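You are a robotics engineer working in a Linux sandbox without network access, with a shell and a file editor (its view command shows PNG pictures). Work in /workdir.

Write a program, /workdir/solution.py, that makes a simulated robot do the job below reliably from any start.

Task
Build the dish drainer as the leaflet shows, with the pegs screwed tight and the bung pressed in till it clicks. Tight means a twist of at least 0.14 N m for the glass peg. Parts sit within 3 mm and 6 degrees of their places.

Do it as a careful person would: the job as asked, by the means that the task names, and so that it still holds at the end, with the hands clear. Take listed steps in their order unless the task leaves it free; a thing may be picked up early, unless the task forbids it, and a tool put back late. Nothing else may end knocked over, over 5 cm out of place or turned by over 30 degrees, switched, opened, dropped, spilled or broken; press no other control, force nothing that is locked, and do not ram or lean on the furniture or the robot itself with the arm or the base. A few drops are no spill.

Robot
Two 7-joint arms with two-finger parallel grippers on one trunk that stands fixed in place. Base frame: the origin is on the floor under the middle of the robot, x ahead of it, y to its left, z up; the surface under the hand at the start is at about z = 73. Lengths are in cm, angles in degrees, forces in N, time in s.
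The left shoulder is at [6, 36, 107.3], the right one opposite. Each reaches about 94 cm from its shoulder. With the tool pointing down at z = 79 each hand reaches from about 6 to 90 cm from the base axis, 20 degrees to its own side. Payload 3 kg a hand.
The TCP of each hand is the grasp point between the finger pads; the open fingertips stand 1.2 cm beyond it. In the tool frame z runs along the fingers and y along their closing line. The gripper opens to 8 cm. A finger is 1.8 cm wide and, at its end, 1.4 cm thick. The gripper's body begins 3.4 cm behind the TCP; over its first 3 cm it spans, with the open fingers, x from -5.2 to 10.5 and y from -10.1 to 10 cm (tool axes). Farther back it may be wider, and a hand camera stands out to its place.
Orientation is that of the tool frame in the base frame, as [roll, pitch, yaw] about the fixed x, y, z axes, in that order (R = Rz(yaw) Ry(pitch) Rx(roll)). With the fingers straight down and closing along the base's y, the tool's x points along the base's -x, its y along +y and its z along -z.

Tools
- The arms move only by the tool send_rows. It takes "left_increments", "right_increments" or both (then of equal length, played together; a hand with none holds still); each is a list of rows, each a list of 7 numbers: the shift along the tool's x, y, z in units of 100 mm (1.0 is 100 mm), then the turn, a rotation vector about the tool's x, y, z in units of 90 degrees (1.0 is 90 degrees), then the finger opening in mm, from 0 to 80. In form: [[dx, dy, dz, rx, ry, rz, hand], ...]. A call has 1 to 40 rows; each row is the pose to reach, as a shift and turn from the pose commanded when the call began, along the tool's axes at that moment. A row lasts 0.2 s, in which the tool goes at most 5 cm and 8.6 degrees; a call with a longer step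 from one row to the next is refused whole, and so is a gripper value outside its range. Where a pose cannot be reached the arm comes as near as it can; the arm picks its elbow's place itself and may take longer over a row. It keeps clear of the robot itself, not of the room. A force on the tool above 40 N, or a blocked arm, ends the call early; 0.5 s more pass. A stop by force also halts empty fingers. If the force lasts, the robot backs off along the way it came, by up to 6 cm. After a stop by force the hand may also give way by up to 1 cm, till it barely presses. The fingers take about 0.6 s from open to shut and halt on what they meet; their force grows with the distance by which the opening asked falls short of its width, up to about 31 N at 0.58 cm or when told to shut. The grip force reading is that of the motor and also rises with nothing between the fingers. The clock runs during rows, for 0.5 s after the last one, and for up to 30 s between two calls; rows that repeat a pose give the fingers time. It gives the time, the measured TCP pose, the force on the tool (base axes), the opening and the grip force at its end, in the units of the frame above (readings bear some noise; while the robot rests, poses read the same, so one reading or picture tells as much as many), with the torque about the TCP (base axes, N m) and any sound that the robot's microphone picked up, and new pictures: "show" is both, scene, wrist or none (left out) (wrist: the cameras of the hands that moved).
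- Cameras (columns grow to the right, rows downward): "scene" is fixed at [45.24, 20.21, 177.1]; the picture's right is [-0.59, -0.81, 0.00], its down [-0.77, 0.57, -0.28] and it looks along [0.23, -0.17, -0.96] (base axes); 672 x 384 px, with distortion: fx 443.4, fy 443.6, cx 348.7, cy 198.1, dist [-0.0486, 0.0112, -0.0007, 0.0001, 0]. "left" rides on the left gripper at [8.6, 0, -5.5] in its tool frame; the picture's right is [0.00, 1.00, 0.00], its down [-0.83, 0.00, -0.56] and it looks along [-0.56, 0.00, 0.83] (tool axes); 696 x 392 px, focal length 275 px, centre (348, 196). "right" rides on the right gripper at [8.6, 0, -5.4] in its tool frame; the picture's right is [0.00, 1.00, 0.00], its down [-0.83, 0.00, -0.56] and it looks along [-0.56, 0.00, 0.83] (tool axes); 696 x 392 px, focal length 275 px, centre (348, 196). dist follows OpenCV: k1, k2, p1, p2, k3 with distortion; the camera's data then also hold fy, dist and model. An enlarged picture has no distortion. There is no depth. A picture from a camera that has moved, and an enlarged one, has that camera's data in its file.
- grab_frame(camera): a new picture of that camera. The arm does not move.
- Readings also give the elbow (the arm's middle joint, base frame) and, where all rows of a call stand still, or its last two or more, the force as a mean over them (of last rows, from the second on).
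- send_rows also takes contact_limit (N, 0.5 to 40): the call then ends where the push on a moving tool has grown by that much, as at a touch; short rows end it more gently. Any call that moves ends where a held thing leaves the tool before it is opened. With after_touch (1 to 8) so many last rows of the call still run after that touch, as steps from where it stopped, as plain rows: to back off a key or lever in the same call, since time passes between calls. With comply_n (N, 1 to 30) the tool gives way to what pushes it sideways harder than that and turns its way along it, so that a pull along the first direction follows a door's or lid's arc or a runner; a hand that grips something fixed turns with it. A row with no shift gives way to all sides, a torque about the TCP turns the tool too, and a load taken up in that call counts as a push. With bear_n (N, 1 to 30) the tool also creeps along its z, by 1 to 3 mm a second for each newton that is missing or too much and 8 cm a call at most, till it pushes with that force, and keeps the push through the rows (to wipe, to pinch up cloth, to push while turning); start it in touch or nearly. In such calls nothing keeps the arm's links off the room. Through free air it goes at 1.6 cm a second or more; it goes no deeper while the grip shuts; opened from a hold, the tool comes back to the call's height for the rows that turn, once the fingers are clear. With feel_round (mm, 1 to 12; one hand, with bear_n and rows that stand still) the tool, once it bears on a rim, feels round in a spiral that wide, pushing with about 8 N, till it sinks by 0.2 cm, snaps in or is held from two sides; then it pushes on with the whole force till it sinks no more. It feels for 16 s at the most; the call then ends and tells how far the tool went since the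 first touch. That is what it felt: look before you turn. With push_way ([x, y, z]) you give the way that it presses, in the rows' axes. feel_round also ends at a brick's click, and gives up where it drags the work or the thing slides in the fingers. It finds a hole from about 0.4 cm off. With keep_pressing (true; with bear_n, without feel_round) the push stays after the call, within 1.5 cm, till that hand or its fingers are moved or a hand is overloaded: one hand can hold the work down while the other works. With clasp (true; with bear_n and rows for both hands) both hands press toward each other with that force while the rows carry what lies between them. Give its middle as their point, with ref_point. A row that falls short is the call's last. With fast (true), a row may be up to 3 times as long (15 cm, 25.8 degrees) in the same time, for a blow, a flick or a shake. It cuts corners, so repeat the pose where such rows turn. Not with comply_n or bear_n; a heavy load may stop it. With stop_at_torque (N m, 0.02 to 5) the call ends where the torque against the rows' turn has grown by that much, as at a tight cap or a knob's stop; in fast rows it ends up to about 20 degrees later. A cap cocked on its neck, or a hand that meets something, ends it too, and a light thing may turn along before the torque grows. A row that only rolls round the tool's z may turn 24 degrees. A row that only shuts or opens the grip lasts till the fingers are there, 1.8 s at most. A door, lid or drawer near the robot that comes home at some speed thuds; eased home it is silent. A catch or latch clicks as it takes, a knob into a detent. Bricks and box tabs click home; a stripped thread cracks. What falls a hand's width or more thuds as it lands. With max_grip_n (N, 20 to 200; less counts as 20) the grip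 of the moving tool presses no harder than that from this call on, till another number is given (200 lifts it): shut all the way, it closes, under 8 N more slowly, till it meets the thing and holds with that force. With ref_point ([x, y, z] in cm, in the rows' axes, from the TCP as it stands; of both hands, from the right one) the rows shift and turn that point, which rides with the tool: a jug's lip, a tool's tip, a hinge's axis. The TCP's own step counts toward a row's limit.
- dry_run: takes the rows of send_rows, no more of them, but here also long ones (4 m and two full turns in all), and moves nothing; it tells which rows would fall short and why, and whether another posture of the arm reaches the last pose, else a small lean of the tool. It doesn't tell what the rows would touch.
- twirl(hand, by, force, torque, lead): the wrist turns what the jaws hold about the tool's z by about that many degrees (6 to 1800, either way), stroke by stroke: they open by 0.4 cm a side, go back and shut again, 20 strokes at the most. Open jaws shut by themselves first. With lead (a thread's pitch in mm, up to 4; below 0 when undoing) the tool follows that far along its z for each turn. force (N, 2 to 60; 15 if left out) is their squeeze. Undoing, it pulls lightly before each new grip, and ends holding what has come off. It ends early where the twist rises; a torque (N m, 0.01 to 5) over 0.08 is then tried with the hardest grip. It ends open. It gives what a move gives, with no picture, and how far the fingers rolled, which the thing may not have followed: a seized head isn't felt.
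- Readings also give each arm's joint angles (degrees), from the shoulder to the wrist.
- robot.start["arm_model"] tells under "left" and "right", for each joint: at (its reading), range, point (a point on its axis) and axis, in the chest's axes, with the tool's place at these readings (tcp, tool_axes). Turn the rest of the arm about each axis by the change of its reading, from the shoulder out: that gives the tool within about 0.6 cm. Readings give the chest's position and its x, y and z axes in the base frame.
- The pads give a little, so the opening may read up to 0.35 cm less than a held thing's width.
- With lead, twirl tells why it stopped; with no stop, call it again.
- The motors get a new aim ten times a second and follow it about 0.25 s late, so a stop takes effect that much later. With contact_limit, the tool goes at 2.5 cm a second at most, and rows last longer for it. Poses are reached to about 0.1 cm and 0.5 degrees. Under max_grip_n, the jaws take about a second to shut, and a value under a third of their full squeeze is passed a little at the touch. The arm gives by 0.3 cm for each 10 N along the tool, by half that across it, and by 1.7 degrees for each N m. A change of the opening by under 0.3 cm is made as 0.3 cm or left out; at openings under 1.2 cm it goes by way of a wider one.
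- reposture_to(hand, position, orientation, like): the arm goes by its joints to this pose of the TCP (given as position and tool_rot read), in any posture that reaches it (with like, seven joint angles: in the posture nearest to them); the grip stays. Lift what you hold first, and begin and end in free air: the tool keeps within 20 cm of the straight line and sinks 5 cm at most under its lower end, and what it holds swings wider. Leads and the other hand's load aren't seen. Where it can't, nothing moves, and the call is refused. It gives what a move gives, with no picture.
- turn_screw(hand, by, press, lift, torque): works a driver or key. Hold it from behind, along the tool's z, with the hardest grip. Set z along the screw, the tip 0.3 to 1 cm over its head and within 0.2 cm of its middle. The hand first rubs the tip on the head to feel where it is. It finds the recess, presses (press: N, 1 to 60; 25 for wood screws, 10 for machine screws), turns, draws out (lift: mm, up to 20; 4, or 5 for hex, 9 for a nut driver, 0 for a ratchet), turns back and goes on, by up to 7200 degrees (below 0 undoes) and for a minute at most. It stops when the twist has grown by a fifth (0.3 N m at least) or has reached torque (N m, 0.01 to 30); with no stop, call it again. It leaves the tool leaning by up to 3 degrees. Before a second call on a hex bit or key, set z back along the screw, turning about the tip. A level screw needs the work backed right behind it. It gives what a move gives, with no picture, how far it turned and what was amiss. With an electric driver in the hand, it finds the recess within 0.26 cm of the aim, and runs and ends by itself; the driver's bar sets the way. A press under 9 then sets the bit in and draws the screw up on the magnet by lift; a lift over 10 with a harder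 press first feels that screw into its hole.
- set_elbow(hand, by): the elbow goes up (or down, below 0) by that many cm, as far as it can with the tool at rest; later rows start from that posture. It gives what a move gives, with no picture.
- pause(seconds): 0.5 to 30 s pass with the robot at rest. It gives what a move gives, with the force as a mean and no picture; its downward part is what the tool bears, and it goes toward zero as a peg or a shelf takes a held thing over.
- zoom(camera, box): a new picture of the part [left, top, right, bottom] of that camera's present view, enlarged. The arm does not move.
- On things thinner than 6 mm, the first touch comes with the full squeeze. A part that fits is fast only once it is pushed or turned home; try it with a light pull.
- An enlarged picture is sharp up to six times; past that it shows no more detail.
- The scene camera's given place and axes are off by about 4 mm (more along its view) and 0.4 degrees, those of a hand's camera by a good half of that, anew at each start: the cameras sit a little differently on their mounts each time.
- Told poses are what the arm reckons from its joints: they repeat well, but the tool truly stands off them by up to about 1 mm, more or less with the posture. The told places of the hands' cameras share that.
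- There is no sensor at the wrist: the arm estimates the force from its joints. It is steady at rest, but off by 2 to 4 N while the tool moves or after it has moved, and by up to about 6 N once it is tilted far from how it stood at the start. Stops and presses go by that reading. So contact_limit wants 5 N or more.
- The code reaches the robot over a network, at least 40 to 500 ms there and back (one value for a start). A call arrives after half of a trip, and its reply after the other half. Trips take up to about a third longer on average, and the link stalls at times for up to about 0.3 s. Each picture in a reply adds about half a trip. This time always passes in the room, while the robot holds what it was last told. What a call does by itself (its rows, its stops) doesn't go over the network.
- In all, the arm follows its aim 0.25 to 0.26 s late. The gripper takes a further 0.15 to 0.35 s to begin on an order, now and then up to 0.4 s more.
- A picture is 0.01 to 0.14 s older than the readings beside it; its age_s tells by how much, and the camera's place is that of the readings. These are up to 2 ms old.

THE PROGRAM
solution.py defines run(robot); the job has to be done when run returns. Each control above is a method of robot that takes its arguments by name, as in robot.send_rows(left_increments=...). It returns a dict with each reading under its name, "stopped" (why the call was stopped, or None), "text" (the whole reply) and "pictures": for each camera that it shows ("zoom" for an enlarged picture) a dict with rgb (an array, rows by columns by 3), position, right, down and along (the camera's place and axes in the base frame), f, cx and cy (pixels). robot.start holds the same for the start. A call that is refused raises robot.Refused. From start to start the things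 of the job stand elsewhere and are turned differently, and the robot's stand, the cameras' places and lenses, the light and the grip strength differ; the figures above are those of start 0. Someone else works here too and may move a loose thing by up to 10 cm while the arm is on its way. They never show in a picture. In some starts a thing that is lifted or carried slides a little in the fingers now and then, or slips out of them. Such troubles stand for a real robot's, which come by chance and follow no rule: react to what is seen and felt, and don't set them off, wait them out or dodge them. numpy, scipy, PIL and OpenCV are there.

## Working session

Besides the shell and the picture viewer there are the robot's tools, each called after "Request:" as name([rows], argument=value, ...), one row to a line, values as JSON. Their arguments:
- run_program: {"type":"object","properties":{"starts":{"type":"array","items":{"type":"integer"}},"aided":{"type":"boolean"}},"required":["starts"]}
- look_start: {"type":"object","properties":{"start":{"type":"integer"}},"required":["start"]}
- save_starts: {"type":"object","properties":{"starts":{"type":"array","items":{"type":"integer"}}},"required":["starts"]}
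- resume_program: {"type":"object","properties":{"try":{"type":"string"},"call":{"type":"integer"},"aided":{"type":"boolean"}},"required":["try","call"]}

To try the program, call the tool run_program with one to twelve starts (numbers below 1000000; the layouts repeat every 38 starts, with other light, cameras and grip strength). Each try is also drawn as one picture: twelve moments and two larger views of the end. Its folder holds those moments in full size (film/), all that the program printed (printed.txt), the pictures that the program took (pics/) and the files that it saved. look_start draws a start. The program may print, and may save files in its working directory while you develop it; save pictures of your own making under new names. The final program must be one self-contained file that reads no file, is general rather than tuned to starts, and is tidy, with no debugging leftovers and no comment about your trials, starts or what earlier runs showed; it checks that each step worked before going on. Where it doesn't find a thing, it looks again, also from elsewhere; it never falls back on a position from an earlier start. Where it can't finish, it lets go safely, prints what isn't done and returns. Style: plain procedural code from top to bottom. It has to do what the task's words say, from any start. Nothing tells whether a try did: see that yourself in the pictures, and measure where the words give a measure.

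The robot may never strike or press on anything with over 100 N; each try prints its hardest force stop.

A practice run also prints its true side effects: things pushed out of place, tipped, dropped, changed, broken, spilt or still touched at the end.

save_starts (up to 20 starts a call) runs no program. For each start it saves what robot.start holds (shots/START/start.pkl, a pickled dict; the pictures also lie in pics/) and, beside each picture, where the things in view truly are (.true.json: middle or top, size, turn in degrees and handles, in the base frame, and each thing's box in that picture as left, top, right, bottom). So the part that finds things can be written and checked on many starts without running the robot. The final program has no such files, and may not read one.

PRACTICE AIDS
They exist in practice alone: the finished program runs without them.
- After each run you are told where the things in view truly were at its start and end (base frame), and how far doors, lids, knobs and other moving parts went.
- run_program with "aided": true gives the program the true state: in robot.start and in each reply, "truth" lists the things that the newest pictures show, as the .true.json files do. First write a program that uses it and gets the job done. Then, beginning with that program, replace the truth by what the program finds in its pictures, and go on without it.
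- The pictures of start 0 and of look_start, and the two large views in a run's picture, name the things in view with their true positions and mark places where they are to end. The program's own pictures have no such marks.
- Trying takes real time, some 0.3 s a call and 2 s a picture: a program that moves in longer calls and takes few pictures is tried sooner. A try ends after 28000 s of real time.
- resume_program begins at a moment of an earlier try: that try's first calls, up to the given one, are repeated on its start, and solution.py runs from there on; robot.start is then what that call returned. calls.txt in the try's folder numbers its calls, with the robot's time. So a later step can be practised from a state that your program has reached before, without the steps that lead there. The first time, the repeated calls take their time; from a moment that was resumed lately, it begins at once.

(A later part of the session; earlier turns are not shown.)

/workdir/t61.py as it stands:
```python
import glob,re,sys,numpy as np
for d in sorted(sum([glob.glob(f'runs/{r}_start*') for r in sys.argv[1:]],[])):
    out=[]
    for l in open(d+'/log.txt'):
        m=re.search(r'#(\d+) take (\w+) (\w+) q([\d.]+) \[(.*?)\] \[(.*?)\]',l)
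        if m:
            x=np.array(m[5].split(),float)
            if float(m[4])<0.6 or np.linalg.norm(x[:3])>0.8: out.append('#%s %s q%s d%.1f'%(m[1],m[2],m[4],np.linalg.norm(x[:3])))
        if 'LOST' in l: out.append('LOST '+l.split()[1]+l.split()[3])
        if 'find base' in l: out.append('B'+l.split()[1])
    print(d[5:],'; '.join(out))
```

Request:
run_program(starts=[228,235,246,251,252,254,255,256,257,258,259,284])

```text
start 228: the program ran to its end; ended at 975 s after 320 calls; force stops 0; side effects: none; picture: runs/024_start228/film.png
truly, at the start (base frame, cm): beech rail middle [72.5, -22.7, 75.0], turned 0.0 degrees; beech rail middle [80.1, -30.2, 75.0], turned 5.0 degrees; plate hoop middle [79.5, 32.9, 78.8], turned -90.0 degrees; plate hoop middle [79.5, 29.7, 78.8], turned -90.0 degrees; plate hoop middle [79.5, 26.5, 78.8], turned -90.0 degrees; plate hoop middle [79.5, 23.3, 78.8], turned -90.0 degrees; plate hoop middle [79.5, 20.1, 78.8], turned -90.0 degrees; cutlery holder middle [61.3, 32.1, 78.5], turned -29.0 degrees; cutlery divider middle [64.2, 21.3, 79.2], turned -90.0 degrees; glass peg middle [61.0, -35.0, 78.3], turned 90.0 degrees; glass peg middle [66.8, -35.0, 78.3], turned 90.0 degrees; glass peg middle [72.6, -35.0, 78.3], turned 90.0 degrees; glass peg middle [78.4, -35.0, 78.3], turned 90.0 degrees; drain bung middle [75.4, -38.7, 75.1], turned 101.0 degrees; grey parts board middle [72.5, -1.5, 74.8], turned -90.0 degrees; drainer base middle [71.5, -1.5, 76.2], turned -90.0 degrees
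truly, at the end (base frame, cm): beech rail middle [77.4, 2.2, 76.6], turned 90.0 degrees; beech rail middle [66.4, 2.3, 76.6], turned 90.0 degrees; plate hoop middle [71.9, -4.1, 80.6], turned -90.0 degrees; plate hoop middle [71.9, -1.0, 80.6], turned -90.0 degrees; plate hoop middle [71.9, 2.3, 80.6], turned -90.0 degrees; plate hoop middle [71.9, 5.5, 80.6], turned -90.0 degrees; plate hoop middle [72.0, 8.6, 80.6], turned -90.0 degrees; cutlery holder middle [74.5, -13.2, 79.1], turned -90.0 degrees; cutlery divider middle [74.5, -13.2, 80.2], turned -90.0 degrees; glass peg middle [66.4, 12.6, 81.9], turned 117.0 degrees; glass peg middle [77.4, 12.5, 81.9], turned 123.0 degrees; glass peg middle [66.3, -8.0, 81.9], turned -20.0 degrees; glass peg middle [77.3, -8.1, 81.9], turned 86.0 degrees; drain bung middle [66.0, -13.4, 75.9], turned 43.0 degrees; palm brush middle [68.0, 72.5, 77.4], turned 90.0 degrees
The dish drainer is built.

start 235: the program ran to its end; ended at 1068 s after 335 calls; force stops 0; side effects: none; picture: runs/024_start235/film.png
truly, at the start (base frame, cm): beech rail middle [60.6, -16.8, 75.0], turned -179.0 degrees; beech rail middle [67.5, -23.5, 75.0], turned 0.0 degrees; plate hoop middle [74.5, 37.9, 78.8], turned -90.0 degrees; plate hoop middle [74.5, 34.7, 78.8], turned -90.0 degrees; plate hoop middle [74.5, 31.5, 78.8], turned -90.0 degrees; plate hoop middle [74.5, 28.3, 78.8], turned -90.0 degrees; plate hoop middle [74.5, 25.1, 78.8], turned -90.0 degrees; cutlery holder middle [56.7, 38.0, 78.5], turned 89.0 degrees; cutlery divider middle [59.2, 26.3, 79.2], turned -90.0 degrees; glass peg middle [56.0, -30.0, 78.3], turned 90.0 degrees; glass peg middle [61.8, -30.0, 78.3], turned 90.0 degrees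; glass peg middle [67.6, -30.0, 78.3], turned 90.0 degrees; glass peg middle [73.4, -30.0, 78.3], turned 90.0 degrees; drain bung middle [82.1, -25.0, 75.1], turned 26.0 degrees; drainer base middle [66.5, 3.5, 76.2], turned -90.0 degrees; grey parts board middle [67.5, 3.5, 74.8], turned -90.0 degrees
truly, at the end (base frame, cm): beech rail middle [72.1, 6.9, 76.6], turned 89.0 degrees; beech rail middle [61.0, 7.2, 76.6], turned 89.0 degrees; plate hoop middle [66.5, 3.9, 80.6], turned -92.0 degrees; plate hoop middle [66.5, 0.7, 80.6], turned -92.0 degrees; plate hoop middle [66.5, 7.1, 80.6], turned -91.0 degrees; plate hoop middle [66.6, 10.3, 80.6], turned -91.0 degrees; plate hoop middle [66.6, 13.5, 80.6], turned -91.0 degrees; cutlery holder middle [69.0, -8.5, 79.1], turned 88.0 degrees; cutlery divider middle [69.0, -8.5, 80.2], turned -92.0 degrees; glass peg middle [72.2, 17.2, 81.9], turned 121.0 degrees; glass peg middle [61.2, 17.5, 81.9], turned 101.0 degrees; glass peg middle [71.8, -3.4, 81.9], turned 111.0 degrees; glass peg middle [60.8, -3.1, 81.9], turned 96.0 degrees; drain bung middle [60.4, -8.5, 75.9], turned -46.0 degrees
The dish drainer is built.

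start 246: the program ran to its end; ended at 1113 s after 355 calls; force stops 0; side effects: none; picture: runs/024_start246/film.png
truly, at the start (base frame, cm): beech rail middle [67.5, -27.7, 75.0], turned 0.0 degrees; beech rail middle [67.5, -33.5, 75.0], turned 0.0 degrees; plate hoop middle [74.5, 27.9, 78.8], turned -90.0 degrees; plate hoop middle [74.5, 24.7, 78.8], turned -90.0 degrees; plate hoop middle [74.5, 21.5, 78.8], turned -90.0 degrees; plate hoop middle [74.5, 18.3, 78.8], turned -90.0 degrees; plate hoop middle [74.5, 15.1, 78.8], turned -90.0 degrees; cutlery holder middle [55.3, 26.0, 78.5], turned -113.0 degrees; cutlery divider middle [59.2, 16.3, 79.2], turned -90.0 degrees; glass peg middle [56.0, -40.0, 78.3], turned 90.0 degrees; glass peg middle [61.8, -40.0, 78.3], turned 90.0 degrees; glass peg middle [67.6, -40.0, 78.3], turned 90.0 degrees; glass peg middle [73.4, -40.0, 78.3], turned 90.0 degrees; drain bung middle [74.6, -47.0, 74.2], turned 0.0 degrees; drainer base middle [66.5, -6.5, 76.2], turned -90.0 degrees; grey parts board middle [67.5, -6.5, 74.8], turned -90.0 degrees
truly, at the end (base frame, cm): beech rail middle [71.3, -3.5, 76.6], turned 89.0 degrees; beech rail middle [60.3, -3.3, 76.6], turned 89.0 degrees; plate hoop middle [65.7, -9.7, 80.6], turned -91.0 degrees; plate hoop middle [65.8, -6.6, 80.6], turned -91.0 degrees; plate hoop middle [65.9, -3.4, 80.6], turned -91.0 degrees; plate hoop middle [65.9, -0.2, 80.6], turned -91.0 degrees; plate hoop middle [65.9, 3.0, 80.6], turned -91.0 degrees; cutlery holder middle [68.3, -18.9, 79.1], turned 89.0 degrees; cutlery divider middle [68.3, -18.9, 80.2], turned -91.0 degrees; glass peg middle [60.5, 7.0, 81.9], turned 131.0 degrees; glass peg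 middle [60.2, -13.6, 81.9], turned 94.0 degrees; glass peg middle [71.5, 6.8, 81.9], turned 111.0 degrees; glass peg middle [71.2, -13.8, 81.9], turned 92.0 degrees; drain bung middle [59.8, -19.0, 75.9], turned -124.0 degrees
The dish drainer is built.

start 251: the program ran to its end; ended at 955 s after 320 calls; force stops 0; side effects: none; picture: runs/024_start251/film.png
truly, at the start (base frame, cm): beech rail middle [67.5, -17.7, 75.0], turned 0.0 degrees; beech rail middle [67.5, -23.5, 75.0], turned 0.0 degrees; plate hoop middle [74.5, 37.9, 78.8], turned -90.0 degrees; plate hoop middle [74.5, 34.7, 78.8], turned -90.0 degrees; plate hoop middle [74.5, 31.5, 78.8], turned -90.0 degrees; plate hoop middle [74.5, 28.3, 78.8], turned -90.0 degrees; plate hoop middle [74.5, 25.1, 78.8], turned -90.0 degrees; cutlery holder middle [59.9, 38.7, 78.5], turned -117.0 degrees; cutlery divider middle [59.2, 26.3, 79.2], turned -90.0 degrees; glass peg middle [56.0, -30.0, 78.3], turned 90.0 degrees; glass peg middle [61.8, -30.0, 78.3], turned 90.0 degrees; glass peg middle [67.6, -30.0, 78.3], turned 90.0 degrees; glass peg middle [73.4, -30.0, 78.3], turned 90.0 degrees; drain bung middle [80.9, -33.5, 75.1], turned -155.0 degrees; drainer base middle [66.5, 3.5, 76.2], turned -90.0 degrees; grey parts board middle [67.5, 3.5, 74.8], turned -90.0 degrees
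truly, at the end (base frame, cm): beech rail middle [71.9, 6.8, 76.6], turned 90.0 degrees; beech rail middle [60.9, 6.8, 76.6], turned 90.0 degrees; plate hoop middle [66.4, 3.6, 80.6], turned -90.0 degrees; plate hoop middle [66.4, 0.4, 80.6], turned -90.0 degrees; plate hoop middle [66.4, 6.8, 80.6], turned -90.0 degrees; plate hoop middle [66.5, 10.0, 80.6], turned -90.0 degrees; plate hoop middle [66.4, 13.2, 80.6], turned -90.0 degrees; cutlery holder middle [69.1, -8.8, 79.1], turned -90.0 degrees; cutlery divider middle [69.1, -8.8, 80.2], turned -90.0 degrees; glass peg middle [61.0, 17.1, 81.9], turned 106.0 degrees; glass peg middle [60.9, -3.5, 81.9], turned 95.0 degrees; glass peg middle [72.0, 17.0, 81.9], turned 128.0 degrees; glass peg middle [71.9, -3.6, 81.9], turned 103.0 degrees; drain bung middle [60.6, -8.9, 75.9], turned 163.0 degrees
The dish drainer is built.

start 252: the program ran to its end; ended at 1214 s after 365 calls; force stops 0; side effects: none; picture: runs/024_start252/film.png
truly, at the start (base frame, cm): beech rail middle [67.5, -27.7, 75.0], turned 0.0 degrees; beech rail middle [67.5, -33.5, 75.0], turned 0.0 degrees; plate hoop middle [74.5, 27.9, 78.8], turned -90.0 degrees; plate hoop middle [74.5, 24.7, 78.8], turned -90.0 degrees; plate hoop middle [74.5, 21.5, 78.8], turned -90.0 degrees; plate hoop middle [74.5, 18.3, 78.8], turned -90.0 degrees; plate hoop middle [74.5, 15.1, 78.8], turned -90.0 degrees; cutlery holder middle [57.1, 25.2, 78.5], turned -173.0 degrees; cutlery divider middle [59.2, 16.3, 79.2], turned -90.0 degrees; glass peg middle [56.0, -40.0, 78.3], turned 90.0 degrees; glass peg middle [61.8, -40.0, 78.3], turned 90.0 degrees; glass peg middle [67.6, -40.0, 78.3], turned 90.0 degrees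; glass peg middle [73.4, -40.0, 78.3], turned 90.0 degrees; drain bung middle [77.7, -43.5, 75.1], turned 9.0 degrees; drainer base middle [66.5, -6.5, 76.2], turned -90.0 degrees; grey parts board middle [67.5, -6.5, 74.8], turned -90.0 degrees
truly, at the end (base frame, cm): beech rail middle [71.7, -3.3, 76.6], turned 90.0 degrees; beech rail middle [60.7, -3.3, 76.6], turned 90.0 degrees; plate hoop middle [66.2, -9.6, 80.6], turned 90.0 degrees; plate hoop middle [66.2, -6.4, 80.6], turned -90.0 degrees; plate hoop middle [66.2, -3.3, 80.6], turned -90.0 degrees; plate hoop middle [66.2, 0.0, 80.6], turned -90.0 degrees; plate hoop middle [66.3, 3.1, 80.6], turned -90.0 degrees; cutlery holder middle [69.2, -18.8, 79.1], turned 90.0 degrees; cutlery divider middle [69.1, -18.8, 80.2], turned -90.0 degrees; glass peg middle [60.7, 7.0, 81.9], turned 124.0 degrees; glass peg middle [60.8, -13.6, 81.9], turned 79.0 degrees; glass peg middle [71.7, 7.1, 81.9], turned 105.0 degrees; glass peg middle [71.8, -13.5, 81.9], turned 91.0 degrees; drain bung middle [60.5, -19.0, 75.9], turned -72.0 degrees; bottle pump middle [55.1, 67.0, 79.6], turned 0.0 degrees; palm brush middle [63.0, 67.5, 77.4], turned 90.0 degrees
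The dish drainer is built.

start 254: the program ran to its end; ended at 1180 s after 423 calls; force stops 0; side effects: none; picture: runs/024_start254/film.png
truly, at the start (base frame, cm): beech rail middle [72.5, -17.7, 75.0], turned 0.0 degrees; beech rail middle [69.6, -23.0, 75.0], turned -9.0 degrees; plate hoop middle [79.5, 37.9, 78.8], turned -90.0 degrees; plate hoop middle [79.5, 34.7, 78.8], turned -90.0 degrees; plate hoop middle [79.5, 31.5, 78.8], turned -90.0 degrees; plate hoop middle [79.5, 28.3, 78.8], turned -90.0 degrees; plate hoop middle [79.5, 25.1, 78.8], turned -90.0 degrees; cutlery holder middle [61.5, 38.1, 78.5], turned 173.0 degrees; cutlery divider middle [64.2, 26.3, 79.2], turned -90.0 degrees; glass peg middle [61.0, -30.0, 78.3], turned 90.0 degrees; glass peg middle [66.8, -30.0, 78.3], turned 90.0 degrees; glass peg middle [72.6, -30.0, 78.3], turned 90.0 degrees; glass peg middle [78.4, -30.0, 78.3], turned 90.0 degrees; drain bung middle [84.8, -33.8, 75.1], turned -114.0 degrees; drainer base middle [71.5, 3.5, 76.2], turned -90.0 degrees; grey parts board middle [72.5, 3.5, 74.8], turned -90.0 degrees
truly, at the end (base frame, cm): beech rail middle [77.3, 6.7, 76.6], turned 90.0 degrees; beech rail middle [66.3, 6.7, 76.6], turned -90.0 degrees; plate hoop middle [71.7, 3.5, 80.6], turned -90.0 degrees; plate hoop middle [71.8, 0.3, 80.6], turned -90.0 degrees; plate hoop middle [71.7, 6.7, 80.6], turned -90.0 degrees; plate hoop middle [71.8, 10.0, 80.6], turned -90.0 degrees; plate hoop middle [71.9, 13.1, 80.6], turned -90.0 degrees; cutlery holder middle [74.5, -8.8, 79.1], turned -90.0 degrees; cutlery divider middle [74.5, -8.7, 80.2], turned 90.0 degrees; glass peg middle [66.3, 17.0, 81.9], turned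 138.0 degrees; glass peg middle [77.2, -3.6, 81.9], turned 93.0 degrees; glass peg middle [66.2, -3.6, 81.9], turned 104.0 degrees; glass peg middle [77.3, 17.0, 81.9], turned 125.0 degrees; drain bung middle [65.9, -9.0, 75.9], turned 43.0 degrees; palm brush middle [68.0, 77.5, 77.4], turned 90.0 degrees
The dish drainer is built.

start 255: the program ran to its end; ended at 1036 s after 364 calls; force stops 0; side effects: none; picture: runs/024_start255/film.png
truly, at the start (base frame, cm): beech rail middle [67.5, -22.7, 75.0], turned 0.0 degrees; beech rail middle [67.5, -28.5, 75.0], turned 0.0 degrees; plate hoop middle [74.5, 32.9, 78.8], turned -90.0 degrees; plate hoop middle [74.5, 29.7, 78.8], turned -90.0 degrees; plate hoop middle [74.5, 26.5, 78.8], turned -90.0 degrees; plate hoop middle [74.5, 23.3, 78.8], turned -90.0 degrees; plate hoop middle [74.5, 20.1, 78.8], turned -90.0 degrees; cutlery holder middle [61.5, 30.4, 78.5], turned 37.0 degrees; cutlery divider middle [59.2, 21.3, 79.2], turned -90.0 degrees; glass peg middle [56.0, -35.0, 78.3], turned 90.0 degrees; glass peg middle [61.8, -35.0, 78.3], turned 90.0 degrees; glass peg middle [67.6, -35.0, 78.3], turned 90.0 degrees; glass peg middle [73.4, -35.0, 78.3], turned 90.0 degrees; drain bung middle [78.3, -42.1, 74.2], turned 171.0 degrees; drainer base middle [66.5, -1.5, 76.2], turned -90.0 degrees; grey parts board middle [67.5, -1.5, 74.8], turned -90.0 degrees
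truly, at the end (base frame, cm): beech rail middle [72.2, 1.9, 76.6], turned 88.0 degrees; beech rail middle [61.3, 2.2, 76.6], turned 88.0 degrees; plate hoop middle [66.6, -4.3, 80.6], turned -92.0 degrees; plate hoop middle [66.7, -1.1, 80.6], turned -92.0 degrees; plate hoop middle [66.8, 2.0, 80.6], turned -91.0 degrees; plate hoop middle [66.9, 5.3, 80.6], turned -92.0 degrees; plate hoop middle [67.0, 8.5, 80.6], turned -92.0 degrees; cutlery holder middle [69.0, -13.5, 79.1], turned -92.0 degrees; cutlery divider middle [68.9, -13.4, 80.2], turned -92.0 degrees; glass peg middle [61.5, 12.5, 81.9], turned 116.0 degrees; glass peg middle [60.9, -8.1, 81.9], turned 108.0 degrees; glass peg middle [71.9, -8.4, 81.9], turned 105.0 degrees; glass peg middle [72.5, 12.2, 81.9], turned 139.0 degrees; drain bung middle [60.5, -13.5, 75.9], turned 12.0 degrees; bottle pump middle [55.1, 72.0, 79.6], turned 0.0 degrees; palm brush middle [63.0, 72.5, 77.4], turned 90.0 degrees
The dish drainer is built.

start 256: the program ran to its end; ended at 1095 s after 428 calls; force stops 1, the hardest at 40 N; side effects: none; picture: runs/024_start256/film.png
truly, at the start (base frame, cm): beech rail middle [72.5, -17.7, 75.0], turned 0.0 degrees; beech rail middle [72.5, -23.5, 75.0], turned 0.0 degrees; plate hoop middle [79.5, 37.9, 78.8], turned -90.0 degrees; plate hoop middle [79.5, 34.7, 78.8], turned -90.0 degrees; plate hoop middle [79.5, 31.5, 78.8], turned -90.0 degrees; plate hoop middle [79.5, 28.3, 78.8], turned -90.0 degrees; plate hoop middle [79.5, 25.1, 78.8], turned -90.0 degrees; cutlery holder middle [65.8, 39.1, 78.5], turned -50.0 degrees; cutlery divider middle [64.2, 26.3, 79.2], turned -90.0 degrees; glass peg middle [61.0, -30.0,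 78.3], turned 90.0 degrees; glass peg middle [66.8, -30.0, 78.3], turned 90.0 degrees; glass peg middle [72.6, -30.0, 78.3], turned 90.0 degrees; glass peg middle [78.4, -30.0, 78.3], turned 90.0 degrees; drain bung middle [80.6, -38.2, 74.1], turned 10.0 degrees; drainer base middle [71.5, 3.5, 76.2], turned -90.0 degrees; grey parts board middle [72.5, 3.5, 74.8], turned -90.0 degrees
truly, at the end (base frame, cm): beech rail middle [76.9, 6.5, 76.6], turned 90.0 degrees; beech rail middle [65.8, 6.5, 76.6], turned 90.0 degrees; plate hoop middle [71.4, 3.3, 80.6], turned -90.0 degrees; plate hoop middle [71.4, 0.1, 80.6], turned -90.0 degrees; plate hoop middle [71.4, 6.5, 80.6], turned -90.0 degrees; plate hoop middle [71.4, 9.7, 80.6], turned -90.0 degrees; plate hoop middle [71.4, 12.9, 80.6], turned -90.0 degrees; cutlery holder middle [74.1, -9.1, 79.1], turned 90.0 degrees; cutlery divider middle [74.1, -9.2, 80.2], turned 90.0 degrees; glass peg middle [76.8, 16.8, 81.9], turned 127.0 degrees; glass peg middle [65.9, -3.9, 81.9], turned 88.0 degrees; glass peg middle [76.9, -3.8, 81.9], turned 88.0 degrees; glass peg middle [65.8, 16.7, 81.9], turned 124.0 degrees; drain bung middle [65.6, -9.3, 75.9], turned 157.0 degrees; bottle pump middle [60.0, 77.0, 79.6], turned 0.0 degrees; palm brush middle [68.0, 77.5, 77.4], turned 90.0 degrees
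The dish drainer is built.

start 257: the program ran to its end; ended at 1289 s after 422 calls; force stops 0; side effects: none; picture: runs/024_start257/film.png
truly, at the start (base frame, cm): beech rail middle [67.9, -13.2, 75.0], turned -177.0 degrees; beech rail middle [79.4, -28.9, 75.0], turned -3.0 degrees; plate hoop middle [79.5, 42.9, 78.8], turned -90.0 degrees; plate hoop middle [79.5, 39.7, 78.8], turned -90.0 degrees; plate hoop middle [79.5, 36.5, 78.8], turned -90.0 degrees; plate hoop middle [79.5, 33.3, 78.8], turned -90.0 degrees; plate hoop middle [79.5, 30.1, 78.8], turned -90.0 degrees; cutlery holder middle [56.1, 40.3, 78.3], turned 32.0 degrees; cutlery divider middle [64.2, 31.3, 79.2], turned -90.0 degrees; glass peg middle [61.0, -25.0, 78.3], turned 90.0 degrees; glass peg middle [66.8, -25.0, 78.3], turned 90.0 degrees; glass peg middle [72.6, -25.0, 78.3], turned 90.0 degrees; glass peg middle [78.4, -25.0, 78.3], turned 90.0 degrees; drain bung middle [87.2, -17.5, 75.1], turned 29.0 degrees; drainer base middle [71.5, 8.5, 76.2], turned -90.0 degrees; grey parts board middle [72.5, 8.5, 74.8], turned -90.0 degrees
truly, at the end (base frame, cm): beech rail middle [76.7, 11.9, 76.6], turned -91.0 degrees; beech rail middle [65.7, 12.0, 76.6], turned 90.0 degrees; plate hoop middle [71.2, 11.9, 80.6], turned -90.0 degrees; plate hoop middle [71.1, 8.7, 80.6], turned -90.0 degrees; plate hoop middle [71.1, 5.6, 80.6], turned -90.0 degrees; plate hoop middle [71.3, 15.1, 80.6], turned -91.0 degrees; plate hoop middle [71.2, 18.3, 80.6], turned -90.0 degrees; cutlery holder middle [73.8, -3.5, 79.1], turned -91.0 degrees; cutlery divider middle [73.7, -3.6, 80.2], turned -91.0 degrees; glass peg middle [65.8, 22.3, 81.9], turned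 122.0 degrees; glass peg middle [76.8, 22.2, 81.9], turned 145.0 degrees; glass peg middle [76.6, 1.6, 81.9], turned 127.0 degrees; glass peg middle [65.6, 1.7, 81.9], turned 92.0 degrees; drain bung middle [65.3, -3.7, 75.9], turned 146.0 degrees; bottle pump middle [60.0, 82.0, 79.6], turned 0.0 degrees; palm brush middle [68.0, 82.5, 77.4], turned 90.0 degrees
The dish drainer is built.

start 258: the program ran to its end; ended at 1061 s after 337 calls; force stops 0; side effects: none; picture: runs/024_start258/film.png
truly, at the start (base frame, cm): beech rail middle [67.5, -22.7, 75.0], turned 0.0 degrees; beech rail middle [67.5, -28.5, 75.0], turned 0.0 degrees; plate hoop middle [74.5, 32.9, 78.8], turned -90.0 degrees; plate hoop middle [74.5, 29.7, 78.8], turned -90.0 degrees; plate hoop middle [74.5, 26.5, 78.8], turned -90.0 degrees; plate hoop middle [74.5, 23.3, 78.8], turned -90.0 degrees; plate hoop middle [74.5, 20.1, 78.8], turned -90.0 degrees; cutlery holder middle [61.3, 32.4, 78.5], turned 115.0 degrees; cutlery divider middle [59.2, 21.3, 79.2], turned -90.0 degrees; glass peg middle [56.0, -35.0, 78.3], turned 90.0 degrees; glass peg middle [61.8, -35.0, 78.3], turned 90.0 degrees; glass peg middle [67.6, -35.0, 78.3], turned 90.0 degrees; glass peg middle [73.4, -35.0, 78.3], turned 90.0 degrees; drain bung middle [81.7, -23.6, 75.1], turned -85.0 degrees; drainer base middle [66.5, -1.5, 76.2], turned -90.0 degrees; grey parts board middle [67.5, -1.5, 74.8], turned -90.0 degrees
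truly, at the end (base frame, cm): beech rail middle [72.3, 1.9, 76.6], turned 88.0 degrees; beech rail middle [61.3, 2.2, 76.6], turned 88.0 degrees; plate hoop middle [66.6, -4.3, 80.6], turned -92.0 degrees; plate hoop middle [66.7, -1.1, 80.6], turned -92.0 degrees; plate hoop middle [66.9, 2.1, 80.6], turned -92.0 degrees; plate hoop middle [66.9, 5.3, 80.6], turned -92.0 degrees; plate hoop middle [67.0, 8.5, 80.6], turned -92.0 degrees; cutlery holder middle [69.2, -13.6, 79.1], turned -92.0 degrees; cutlery divider middle [69.2, -13.6, 80.2], turned -92.0 degrees; glass peg middle [72.6, 12.2, 81.9], turned 136.0 degrees; glass peg middle [61.6, 12.5, 81.9], turned 121.0 degrees; glass peg middle [61.0, -8.1, 81.9], turned 109.0 degrees; glass peg middle [72.0, -8.4, 81.9], turned 106.0 degrees; drain bung middle [60.5, -13.4, 75.9], turned -149.0 degrees
The dish drainer is built.

start 259: the program ran to its end; ended at 1379 s after 404 calls; force stops 0; side effects: none; picture: runs/024_start259/film.png
truly, at the start (base frame, cm): beech rail middle [72.5, -17.7, 75.0], turned 0.0 degrees; beech rail middle [75.2, -21.7, 75.0], turned -2.0 degrees; plate hoop middle [79.5, 37.9, 78.8], turned -90.0 degrees; plate hoop middle [79.5, 34.7, 78.8], turned -90.0 degrees; plate hoop middle [79.5, 31.5, 78.8], turned -90.0 degrees; plate hoop middle [79.5, 28.3, 78.8], turned -90.0 degrees; plate hoop middle [79.5, 25.1, 78.8], turned -90.0 degrees; cutlery holder middle [62.0, 43.4, 78.2], turned -119.0 degrees; cutlery divider middle [64.2, 26.3, 79.2], turned -90.0 degrees; glass peg middle [61.0, -30.0, 78.3], turned 90.0 degrees; glass peg middle [66.8, -30.0, 78.3], turned 90.0 degrees; glass peg middle [72.6, -30.0, 78.3], turned 90.0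 degrees; glass peg middle [78.4, -30.0, 78.3], turned 90.0 degrees; drain bung middle [83.1, -32.7, 75.1], turned -153.0 degrees; drainer base middle [71.5, 3.5, 76.2], turned -90.0 degrees; grey parts board middle [72.5, 3.5, 74.8], turned -90.0 degrees
truly, at the end (base frame, cm): beech rail middle [77.3, 7.1, 76.6], turned 91.0 degrees; beech rail middle [66.2, 7.0, 76.6], turned 91.0 degrees; plate hoop middle [71.8, 3.8, 80.6], turned -89.0 degrees; plate hoop middle [71.8, 0.7, 80.6], turned -89.0 degrees; plate hoop middle [71.7, 7.0, 80.6], turned -90.0 degrees; plate hoop middle [71.7, 10.3, 80.6], turned -89.0 degrees; plate hoop middle [71.6, 13.4, 80.6], turned -89.0 degrees; cutlery holder middle [74.8, -8.4, 79.1], turned 91.0 degrees; cutlery divider middle [74.8, -8.3, 80.2], turned 91.0 degrees; glass peg middle [66.1, 17.3, 81.9], turned 124.0 degrees; glass peg middle [66.4, -3.3, 81.9], turned 96.0 degrees; glass peg middle [77.4, -3.2, 81.9], turned 90.0 degrees; glass peg middle [77.1, 17.4, 81.9], turned 128.0 degrees; drain bung middle [66.1, -8.7, 76.0], turned 80.0 degrees; palm brush middle [68.0, 77.5, 77.4], turned 90.0 degrees
The dish drainer is built.

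start 284: the program ran to its end; ended at 1436 s after 438 calls; force stops 0; side effects: none; picture: runs/024_start284/film.png
truly, at the start (base frame, cm): beech rail middle [67.5, -27.7, 75.0], turned 0.0 degrees; beech rail middle [67.5, -33.5, 75.0], turned 0.0 degrees; plate hoop middle [74.5, 27.9, 78.8], turned -90.0 degrees; plate hoop middle [74.5, 24.7, 78.8], turned -90.0 degrees; plate hoop middle [74.5, 21.5, 78.8], turned -90.0 degrees; plate hoop middle [74.5, 18.3, 78.8], turned -90.0 degrees; plate hoop middle [74.5, 15.1, 78.8], turned -90.0 degrees; cutlery holder middle [55.3, 26.0, 78.5], turned -113.0 degrees; cutlery divider middle [59.2, 16.3, 79.2], turned -90.0 degrees; glass peg middle [56.0, -40.0, 78.3], turned 90.0 degrees; glass peg middle [61.8, -40.0, 78.3], turned 90.0 degrees; glass peg middle [67.6, -40.0, 78.3], turned 90.0 degrees; glass peg middle [73.4, -40.0, 78.3], turned 90.0 degrees; drain bung middle [74.6, -47.0, 74.2], turned 0.0 degrees; bottle pump middle [55.1, 67.0, 79.6], turned 0.0 degrees; palm brush middle [63.0, 67.5, 77.4], turned 90.0 degrees
truly, at the end (base frame, cm): beech rail middle [72.4, -2.9, 76.6], turned 89.0 degrees; beech rail middle [61.4, -2.8, 76.6], turned 89.0 degrees; plate hoop middle [66.9, -9.2, 80.6], turned -91.0 degrees; plate hoop middle [66.9, -6.0, 80.6], turned -91.0 degrees; plate hoop middle [66.9, -2.8, 80.6], turned -91.0 degrees; plate hoop middle [67.1, 3.6, 80.6], turned -90.0 degrees; plate hoop middle [67.0, 0.4, 80.6], turned -90.0 degrees; cutlery holder middle [69.6, -18.3, 79.1], turned 90.0 degrees; cutlery divider middle [69.6, -18.3, 80.2], turned -90.0 degrees; glass peg middle [61.5, 7.5, 81.9], turned -8.0 degrees; glass peg middle [61.4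, -13.1, 81.9], turned -25.0 degrees; glass peg middle [72.5, 7.4, 81.9], turned 101.0 degrees; glass peg middle [72.4, -13.2, 81.9], turned 86.0 degrees; drain bung middle [61.0, -18.5, 75.9], turned 155.0 degrees; bottle pump middle [55.1, 67.0, 79.6], turned 0.0 degrees; palm brush middle [63.0, 67.5, 77.4], turned 90.0 degrees
The dish drainer is built.
```

```bash
cd /workdir; python3 t61.py 024 2>&1 | tail -40; grep -n -i "force on\|above 40\|overload" runs/024_start256/log.txt | cut -c1-300; for s in 228 235 246 251 252 254 255 256 257 258 259 284; do echo "$s snap $(grep -c snap runs/024_start$s/log.txt) askew $(grep -c ASKEW runs/024_start$s/log.txt) lost $(grep -c LOST runs/024_start$s/log.txt) twirls $(grep -c twirl runs/024_start$s/log.txt) tq $(grep -c 'torque asked' runs/024_start$s/log.txt)"; done; cat runs/024_start256/printed.txt | head
```

```text
024_start228 B#3
024_start235 B#3; #285 holder q0.21 d0.6
024_start246 B#3
024_start251 B#3
024_start252 B#3; LOST #158hoop; #209 hoop q0.65 d0.9
024_start254 B#3; LOST #48rail; LOST #192peg
024_start255 B#3; B#304
024_start256 B#3; LOST #277hoop
024_start257 B#3; B#49
024_start258 B#3
024_start259 B#3
024_start284 B#3; LOST #65rail; LOST #385holder
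99:137.6 #67    l 25 [76.99  6.8  79.23] y-90 t0 e [0.04 0.05 2.35] [ 0. -0. -0.] F [ 2.3 -0.3  0.3] T [0.13 0.32 0.12] w 2.19 q [ 14  63  14  63 -15  56 -61  36  27 115] contact=7 stopped in row 13 (left hand): the force on the tool changed by as much as was asked; the commanded pose now lies on th
105:145.6 #70    l 7 [77.05  6.7  77.24] y-90 t0 e [ 0.02 -0.01  0.8 ] [-0.   0.1 -0.1] F [ 0.9  0.6 -0.1] T [-0.17  0.17  0.02] w 2.19 q [ 14  65  14  61 -15  55 -61  37  26 113] contact=12 stopped in row 7 (left hand): the force on the tool changed by as much as was asked; the commanded pose now l
147:186.8 #99    r 25 [66.11  6.86 79.47] y90 t0 e [0.02 0.04 2.85] [-0.3 -0.1 -0.1] F [0.1 1.3 0.2] T [-0.03  0.01  0.03] w 2.19 q [ 20  57  21  75 -22  52 -44  34 -23 118] contact=7 stopped in row 9 (right hand): the force on the tool changed by as much as was asked; the commanded pose now lies on
153:194.9 #102    r 7 [66.15  6.8  77.  ] y90 t0 e [0.02 0.01 0.8 ] [-0.1 -0.   0. ] F [-2.  -0.7  1.3] T [ 0.11 -0.24 -0.04] w 2.19 q [ 21  60  20  74 -23  50 -44  34 -22 117] contact=12 stopped in row 7 (right hand): the force on the tool changed by as much as was asked; the commanded pose now lie
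179:214.7 #116    r 9 [77.29 -3.54 85.38] y30 t1 e [0.01 0.05 0.33] [-0.  -0.1  0. ] F [-0.7 -0.5  0.3] T [ 0.03 -0.26  0.  ] w 1.77 q [ 24  60   2  57  -2  63  -4  35 -23 116] contact=7 stopped in row 9 (right hand): the force on the tool changed by as much as was asked; the commanded pose now lies
221:358.1 #146    l 9 [77.12 16.99 85.25] y-15 t0 e [0.   0.03 0.32] [-0. -0.  0.] F [1.8 0.8 2.8] T [-0.19  0.19 -0.12] w 1.76 q [ 15  48   0  78   0  54   0  34  28 122] contact=7 stopped in row 9 (left hand): the force on the tool changed by as much as was asked; the commanded pose now lies on th
292:626.2 #196    l 9 [65.94 16.93 85.38] y-15 t0 e [-0.04  0.04  0.28] [0.  0.1 0. ] F [2.4 0.6 1. ] T [-0.11  0.42 -0.09] w 1.75 q [  7  31  11 110  -9  40   9  29  32 130] contact=7 stopped in row 9 (left hand): the force on the tool changed by as much as was asked; the commanded pose now lies on
318:748.0 #213    l 14 [71.41  0.16 84.95] y1 t0 e [-0.04 -0.07  0.62] [ 0.  0. -0.] F [ 1.7 -0.2  0.6] T [-0.16  0.31 -0.03] w 0.47 q [ 28  50   2  75  -1  54  30  32  22 121] contact=7 stopped in row 14 (left hand): the force on the tool changed by as much as was asked; the commanded pose now lies
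320:750.2 #214    l 8 [71.43  0.16 84.94] y1 t0 e [0.02 0.   0.91] [ 0.  -0.1  0. ] F [ 1.3 -0.1 -1.5] T [-0.17  0.17 -0.03] w 0.47 q [ 28  50   2  75  -1  54  30  32  22 121] contact=10 stopped in row 8 (left hand): the force on the tool changed by as much as was asked; the commanded pose now lies 
348:774.8 #230    l 15 [71.25  3.36 84.94] y1 t1 e [-0.06 -0.05  0.64] [ 0.1 -0.4  0. ] F [ 1.1 -0.3 -0.3] T [ 0.    0.25 -0.13] w 0.47 q [ 26  47   1  81  -2  52  29  32  23 123] contact=7 stopped in row 15 (left hand): the force on the tool changed by as much as was asked; the commanded pose now l
350:776.6 #231    l 8 [71.27  3.32 84.94] y1 t1 e [ 0.02 -0.04  0.94] [-0.  0. -0.] F [ 0.6 -0.2  1.7] T [-0.07  0.35 -0.13] w 0.47 q [ 26  47   1  81  -2  52  29  32  23 123] contact=10 stopped in row 6 (left hand): the force on the tool changed by as much as was asked; the commanded pose now lies 
379:800.4 #247    l 14 [71.25  6.49 84.95] y1 t1 e [-0.02 -0.11  0.59] [-0.  0.  0.] F [ 0.9  1.3 -0.8] T [-0.28  0.21 -0.04] w 0.47 q [ 24  45   1  85  -1  50  26  32  25 124] contact=7 stopped in row 14 (left hand): the force on the tool changed by as much as was asked; the commanded pose now lies
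381:802.1 #248    l 8 [71.27  6.53 84.96] y1 t0 e [0.02 0.04 0.9 ] [-0.1  0.1 -0. ] F [-1.4 -0.4  0.2] T [-0.14  0.22 -0.06] w 0.47 q [ 24  45   1  85  -1  50  26  32  25 124] contact=10 stopped in row 6 (left hand): the force on the tool changed by as much as was asked; the commanded pose now lies 
411:824.7 #264    l 15 [71.32  9.83 84.92] y1 t0 e [ 0.02 -0.03  0.61] [-0.   0.1  0. ] F [2.4 1.7 1. ] T [-0.31  0.47 -0.03] w 0.47 q [ 21  42   1  89  -1  48  23  32  26 125] contact=7 stopped in row 14 (left hand): the force on the tool changed by as much as was asked; the commanded pose now lies
413:826.5 #265    l 8 [71.31  9.73 84.93] y1 t0 e [-0.01 -0.1   0.92] [ 0.  -0.1 -0. ] F [1.7 1.6 1.4] T [-0.24  0.41 -0.04] w 0.47 q [ 21  42   1  89  -1  48  23  32  26 125] contact=10 stopped in row 6 (left hand): the force on the tool changed by as much as was asked; the commanded pose now lies 
468:873.5 #300    l 15 [71.41 12.96 86.42] y1 t1 e [ 0.09 -0.03  2.08] [-0.  0.  0.] F [1.4 0.6 0.2] T [-0.08  0.29 -0.12] w 0.47 q [ 13  40   8  92  -7  48  25  31  29 126] contact=7 stopped in row 5 (left hand): the force on the tool changed by as much as was asked; the commanded pose now lies on 
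474:881.4 #303    l 8 [71.37 12.94 84.97] y1 t1 e [ 0.   -0.04  0.93] [-0.  0.  0.] F [2.  0.1 0.1] T [-0.13  0.29 -0.02] w 0.47 q [ 13  41   8  93  -7  46  25  32  29 126] contact=10 stopped in row 6 (left hand): the force on the tool changed by as much as was asked; the commanded pose now lies on 
562:983.1 #369    r 11 [66.17 -9.79 76.97] y-60 t49 e [0.  0.  1.5] [0.1 0.1 0.2] F [-2.   1.7  1.2] T [-0.11 -0.03  0.31] w 2.28 q [ 18  56  -8  82  56  74  40  36 -27 118] contact=7 stopped in row 4 (right hand): the force on the tool changed by as much as was asked; the commanded pose now lies on
564:986.1 #370    r 23 [66.27 -9.78 76.96] y-59 t49 e [0.1  0.01 2.64] [ 0.3 -0.1 -0. ] F [0.3 3.1 1.6] T [-0.03  0.08  0.25] w 2.28 q [ 18  56  -8  82  56  74  40  36 -28 118] contact=27 stopped in row 13 (right hand): the force on the tool changed by as much as was asked; the commanded pose now li
570:995.2 #373    r 24 [ 66.3  -10.05  76.96] y-60 t50 e [ 0.02 -0.02  2.84] [0.6 0.2 0.1] F [ 0.1 -0.4  3.6] T [-0.03 -0.08  0.2 ] w 2.28 q [ 18  56  -7  82  55  74  40  36 -28 118] contact=31 stopped in row 12 (right hand): the force on the tool changed by as much as was asked; the commanded pose 
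576:1004.8 #376    r 26 [ 66.24 -10.04  76.95] y-60 t50 e [ 0.04 -0.01  3.03] [0.7 0.2 0.1] F [-2.4 -0.2  4.8] T [-0.08 -0.07  0.22] w 2.28 q [ 17  56  -6  82  55  74  40  36 -28 118] contact=35 stopped in row 14 (right hand): the force on the tool passed its limit at 40 N (the readings are from aft
586:1017.7 #383    r 24 [66.02 -9.5  78.14] y-60 t0 e [ 0.14 -0.2   1.74] [-0.1 -0.  -0. ] F [ 1.  -2.4  1.8] T [-0.04 -0.01 -0.05] w 0.0 q [ 45  46 -23 100  27  39  68  28 -18 124] contact=31 heard: snap | stopped in row 22 (right hand): the force on the tool changed by as much as was asked; the co
611:1046.2 #400    l 7 [74.21 -8.98 84.43] y-178 t17 e [ 0.09 -0.08  0.57] [ 0.  -0.4 -0.4] F [2.4 1.  0.8] T [-0.24  0.36 -0.07] w 5.57 q [  20   61   22   64  -36   45 -127   34   22  116] contact=7 stopped in row 7 (left hand): the force on the tool changed by as much as was asked; the commanded 
617:1053.1 #404    l 4 [74.13 -9.06 83.2 ] y-179 t14 e [ 0.01 -0.03  0.52] [-0.   0.1 -0.1] F [2.8 2.3 1.5] T [-0.25  0.4  -0.13] w 5.57 q [  23   66   22   56  -34   54 -130   34   21  113] contact=7 stopped in row 4 (left hand): the force on the tool changed by as much as was asked; the commanded 
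228 snap 1 askew 0 lost 0 twirls 8 tq 4
235 snap 1 askew 0 lost 0 twirls 8 tq 4
246 snap 1 askew 0 lost 0 twirls 8 tq 4
251 snap 1 askew 0 lost 0 twirls 8 tq 4
252 snap 1 askew 0 lost 1 twirls 8 tq 4
254 snap 1 askew 0 lost 2 twirls 8 tq 4
255 snap 1 askew 0 lost 0 twirls 8 tq 4
256 snap 1 askew 0 lost 1 twirls 8 tq 4
257 snap 1 askew 0 lost 0 twirls 11 tq 4
258 snap 1 askew 0 lost 0 twirls 8 tq 4
259 snap 1 askew 0 lost 0 twirls 11 tq 4
284 snap 1 askew 0 lost 2 twirls 9 tq 4
The dish drainer is built.
```

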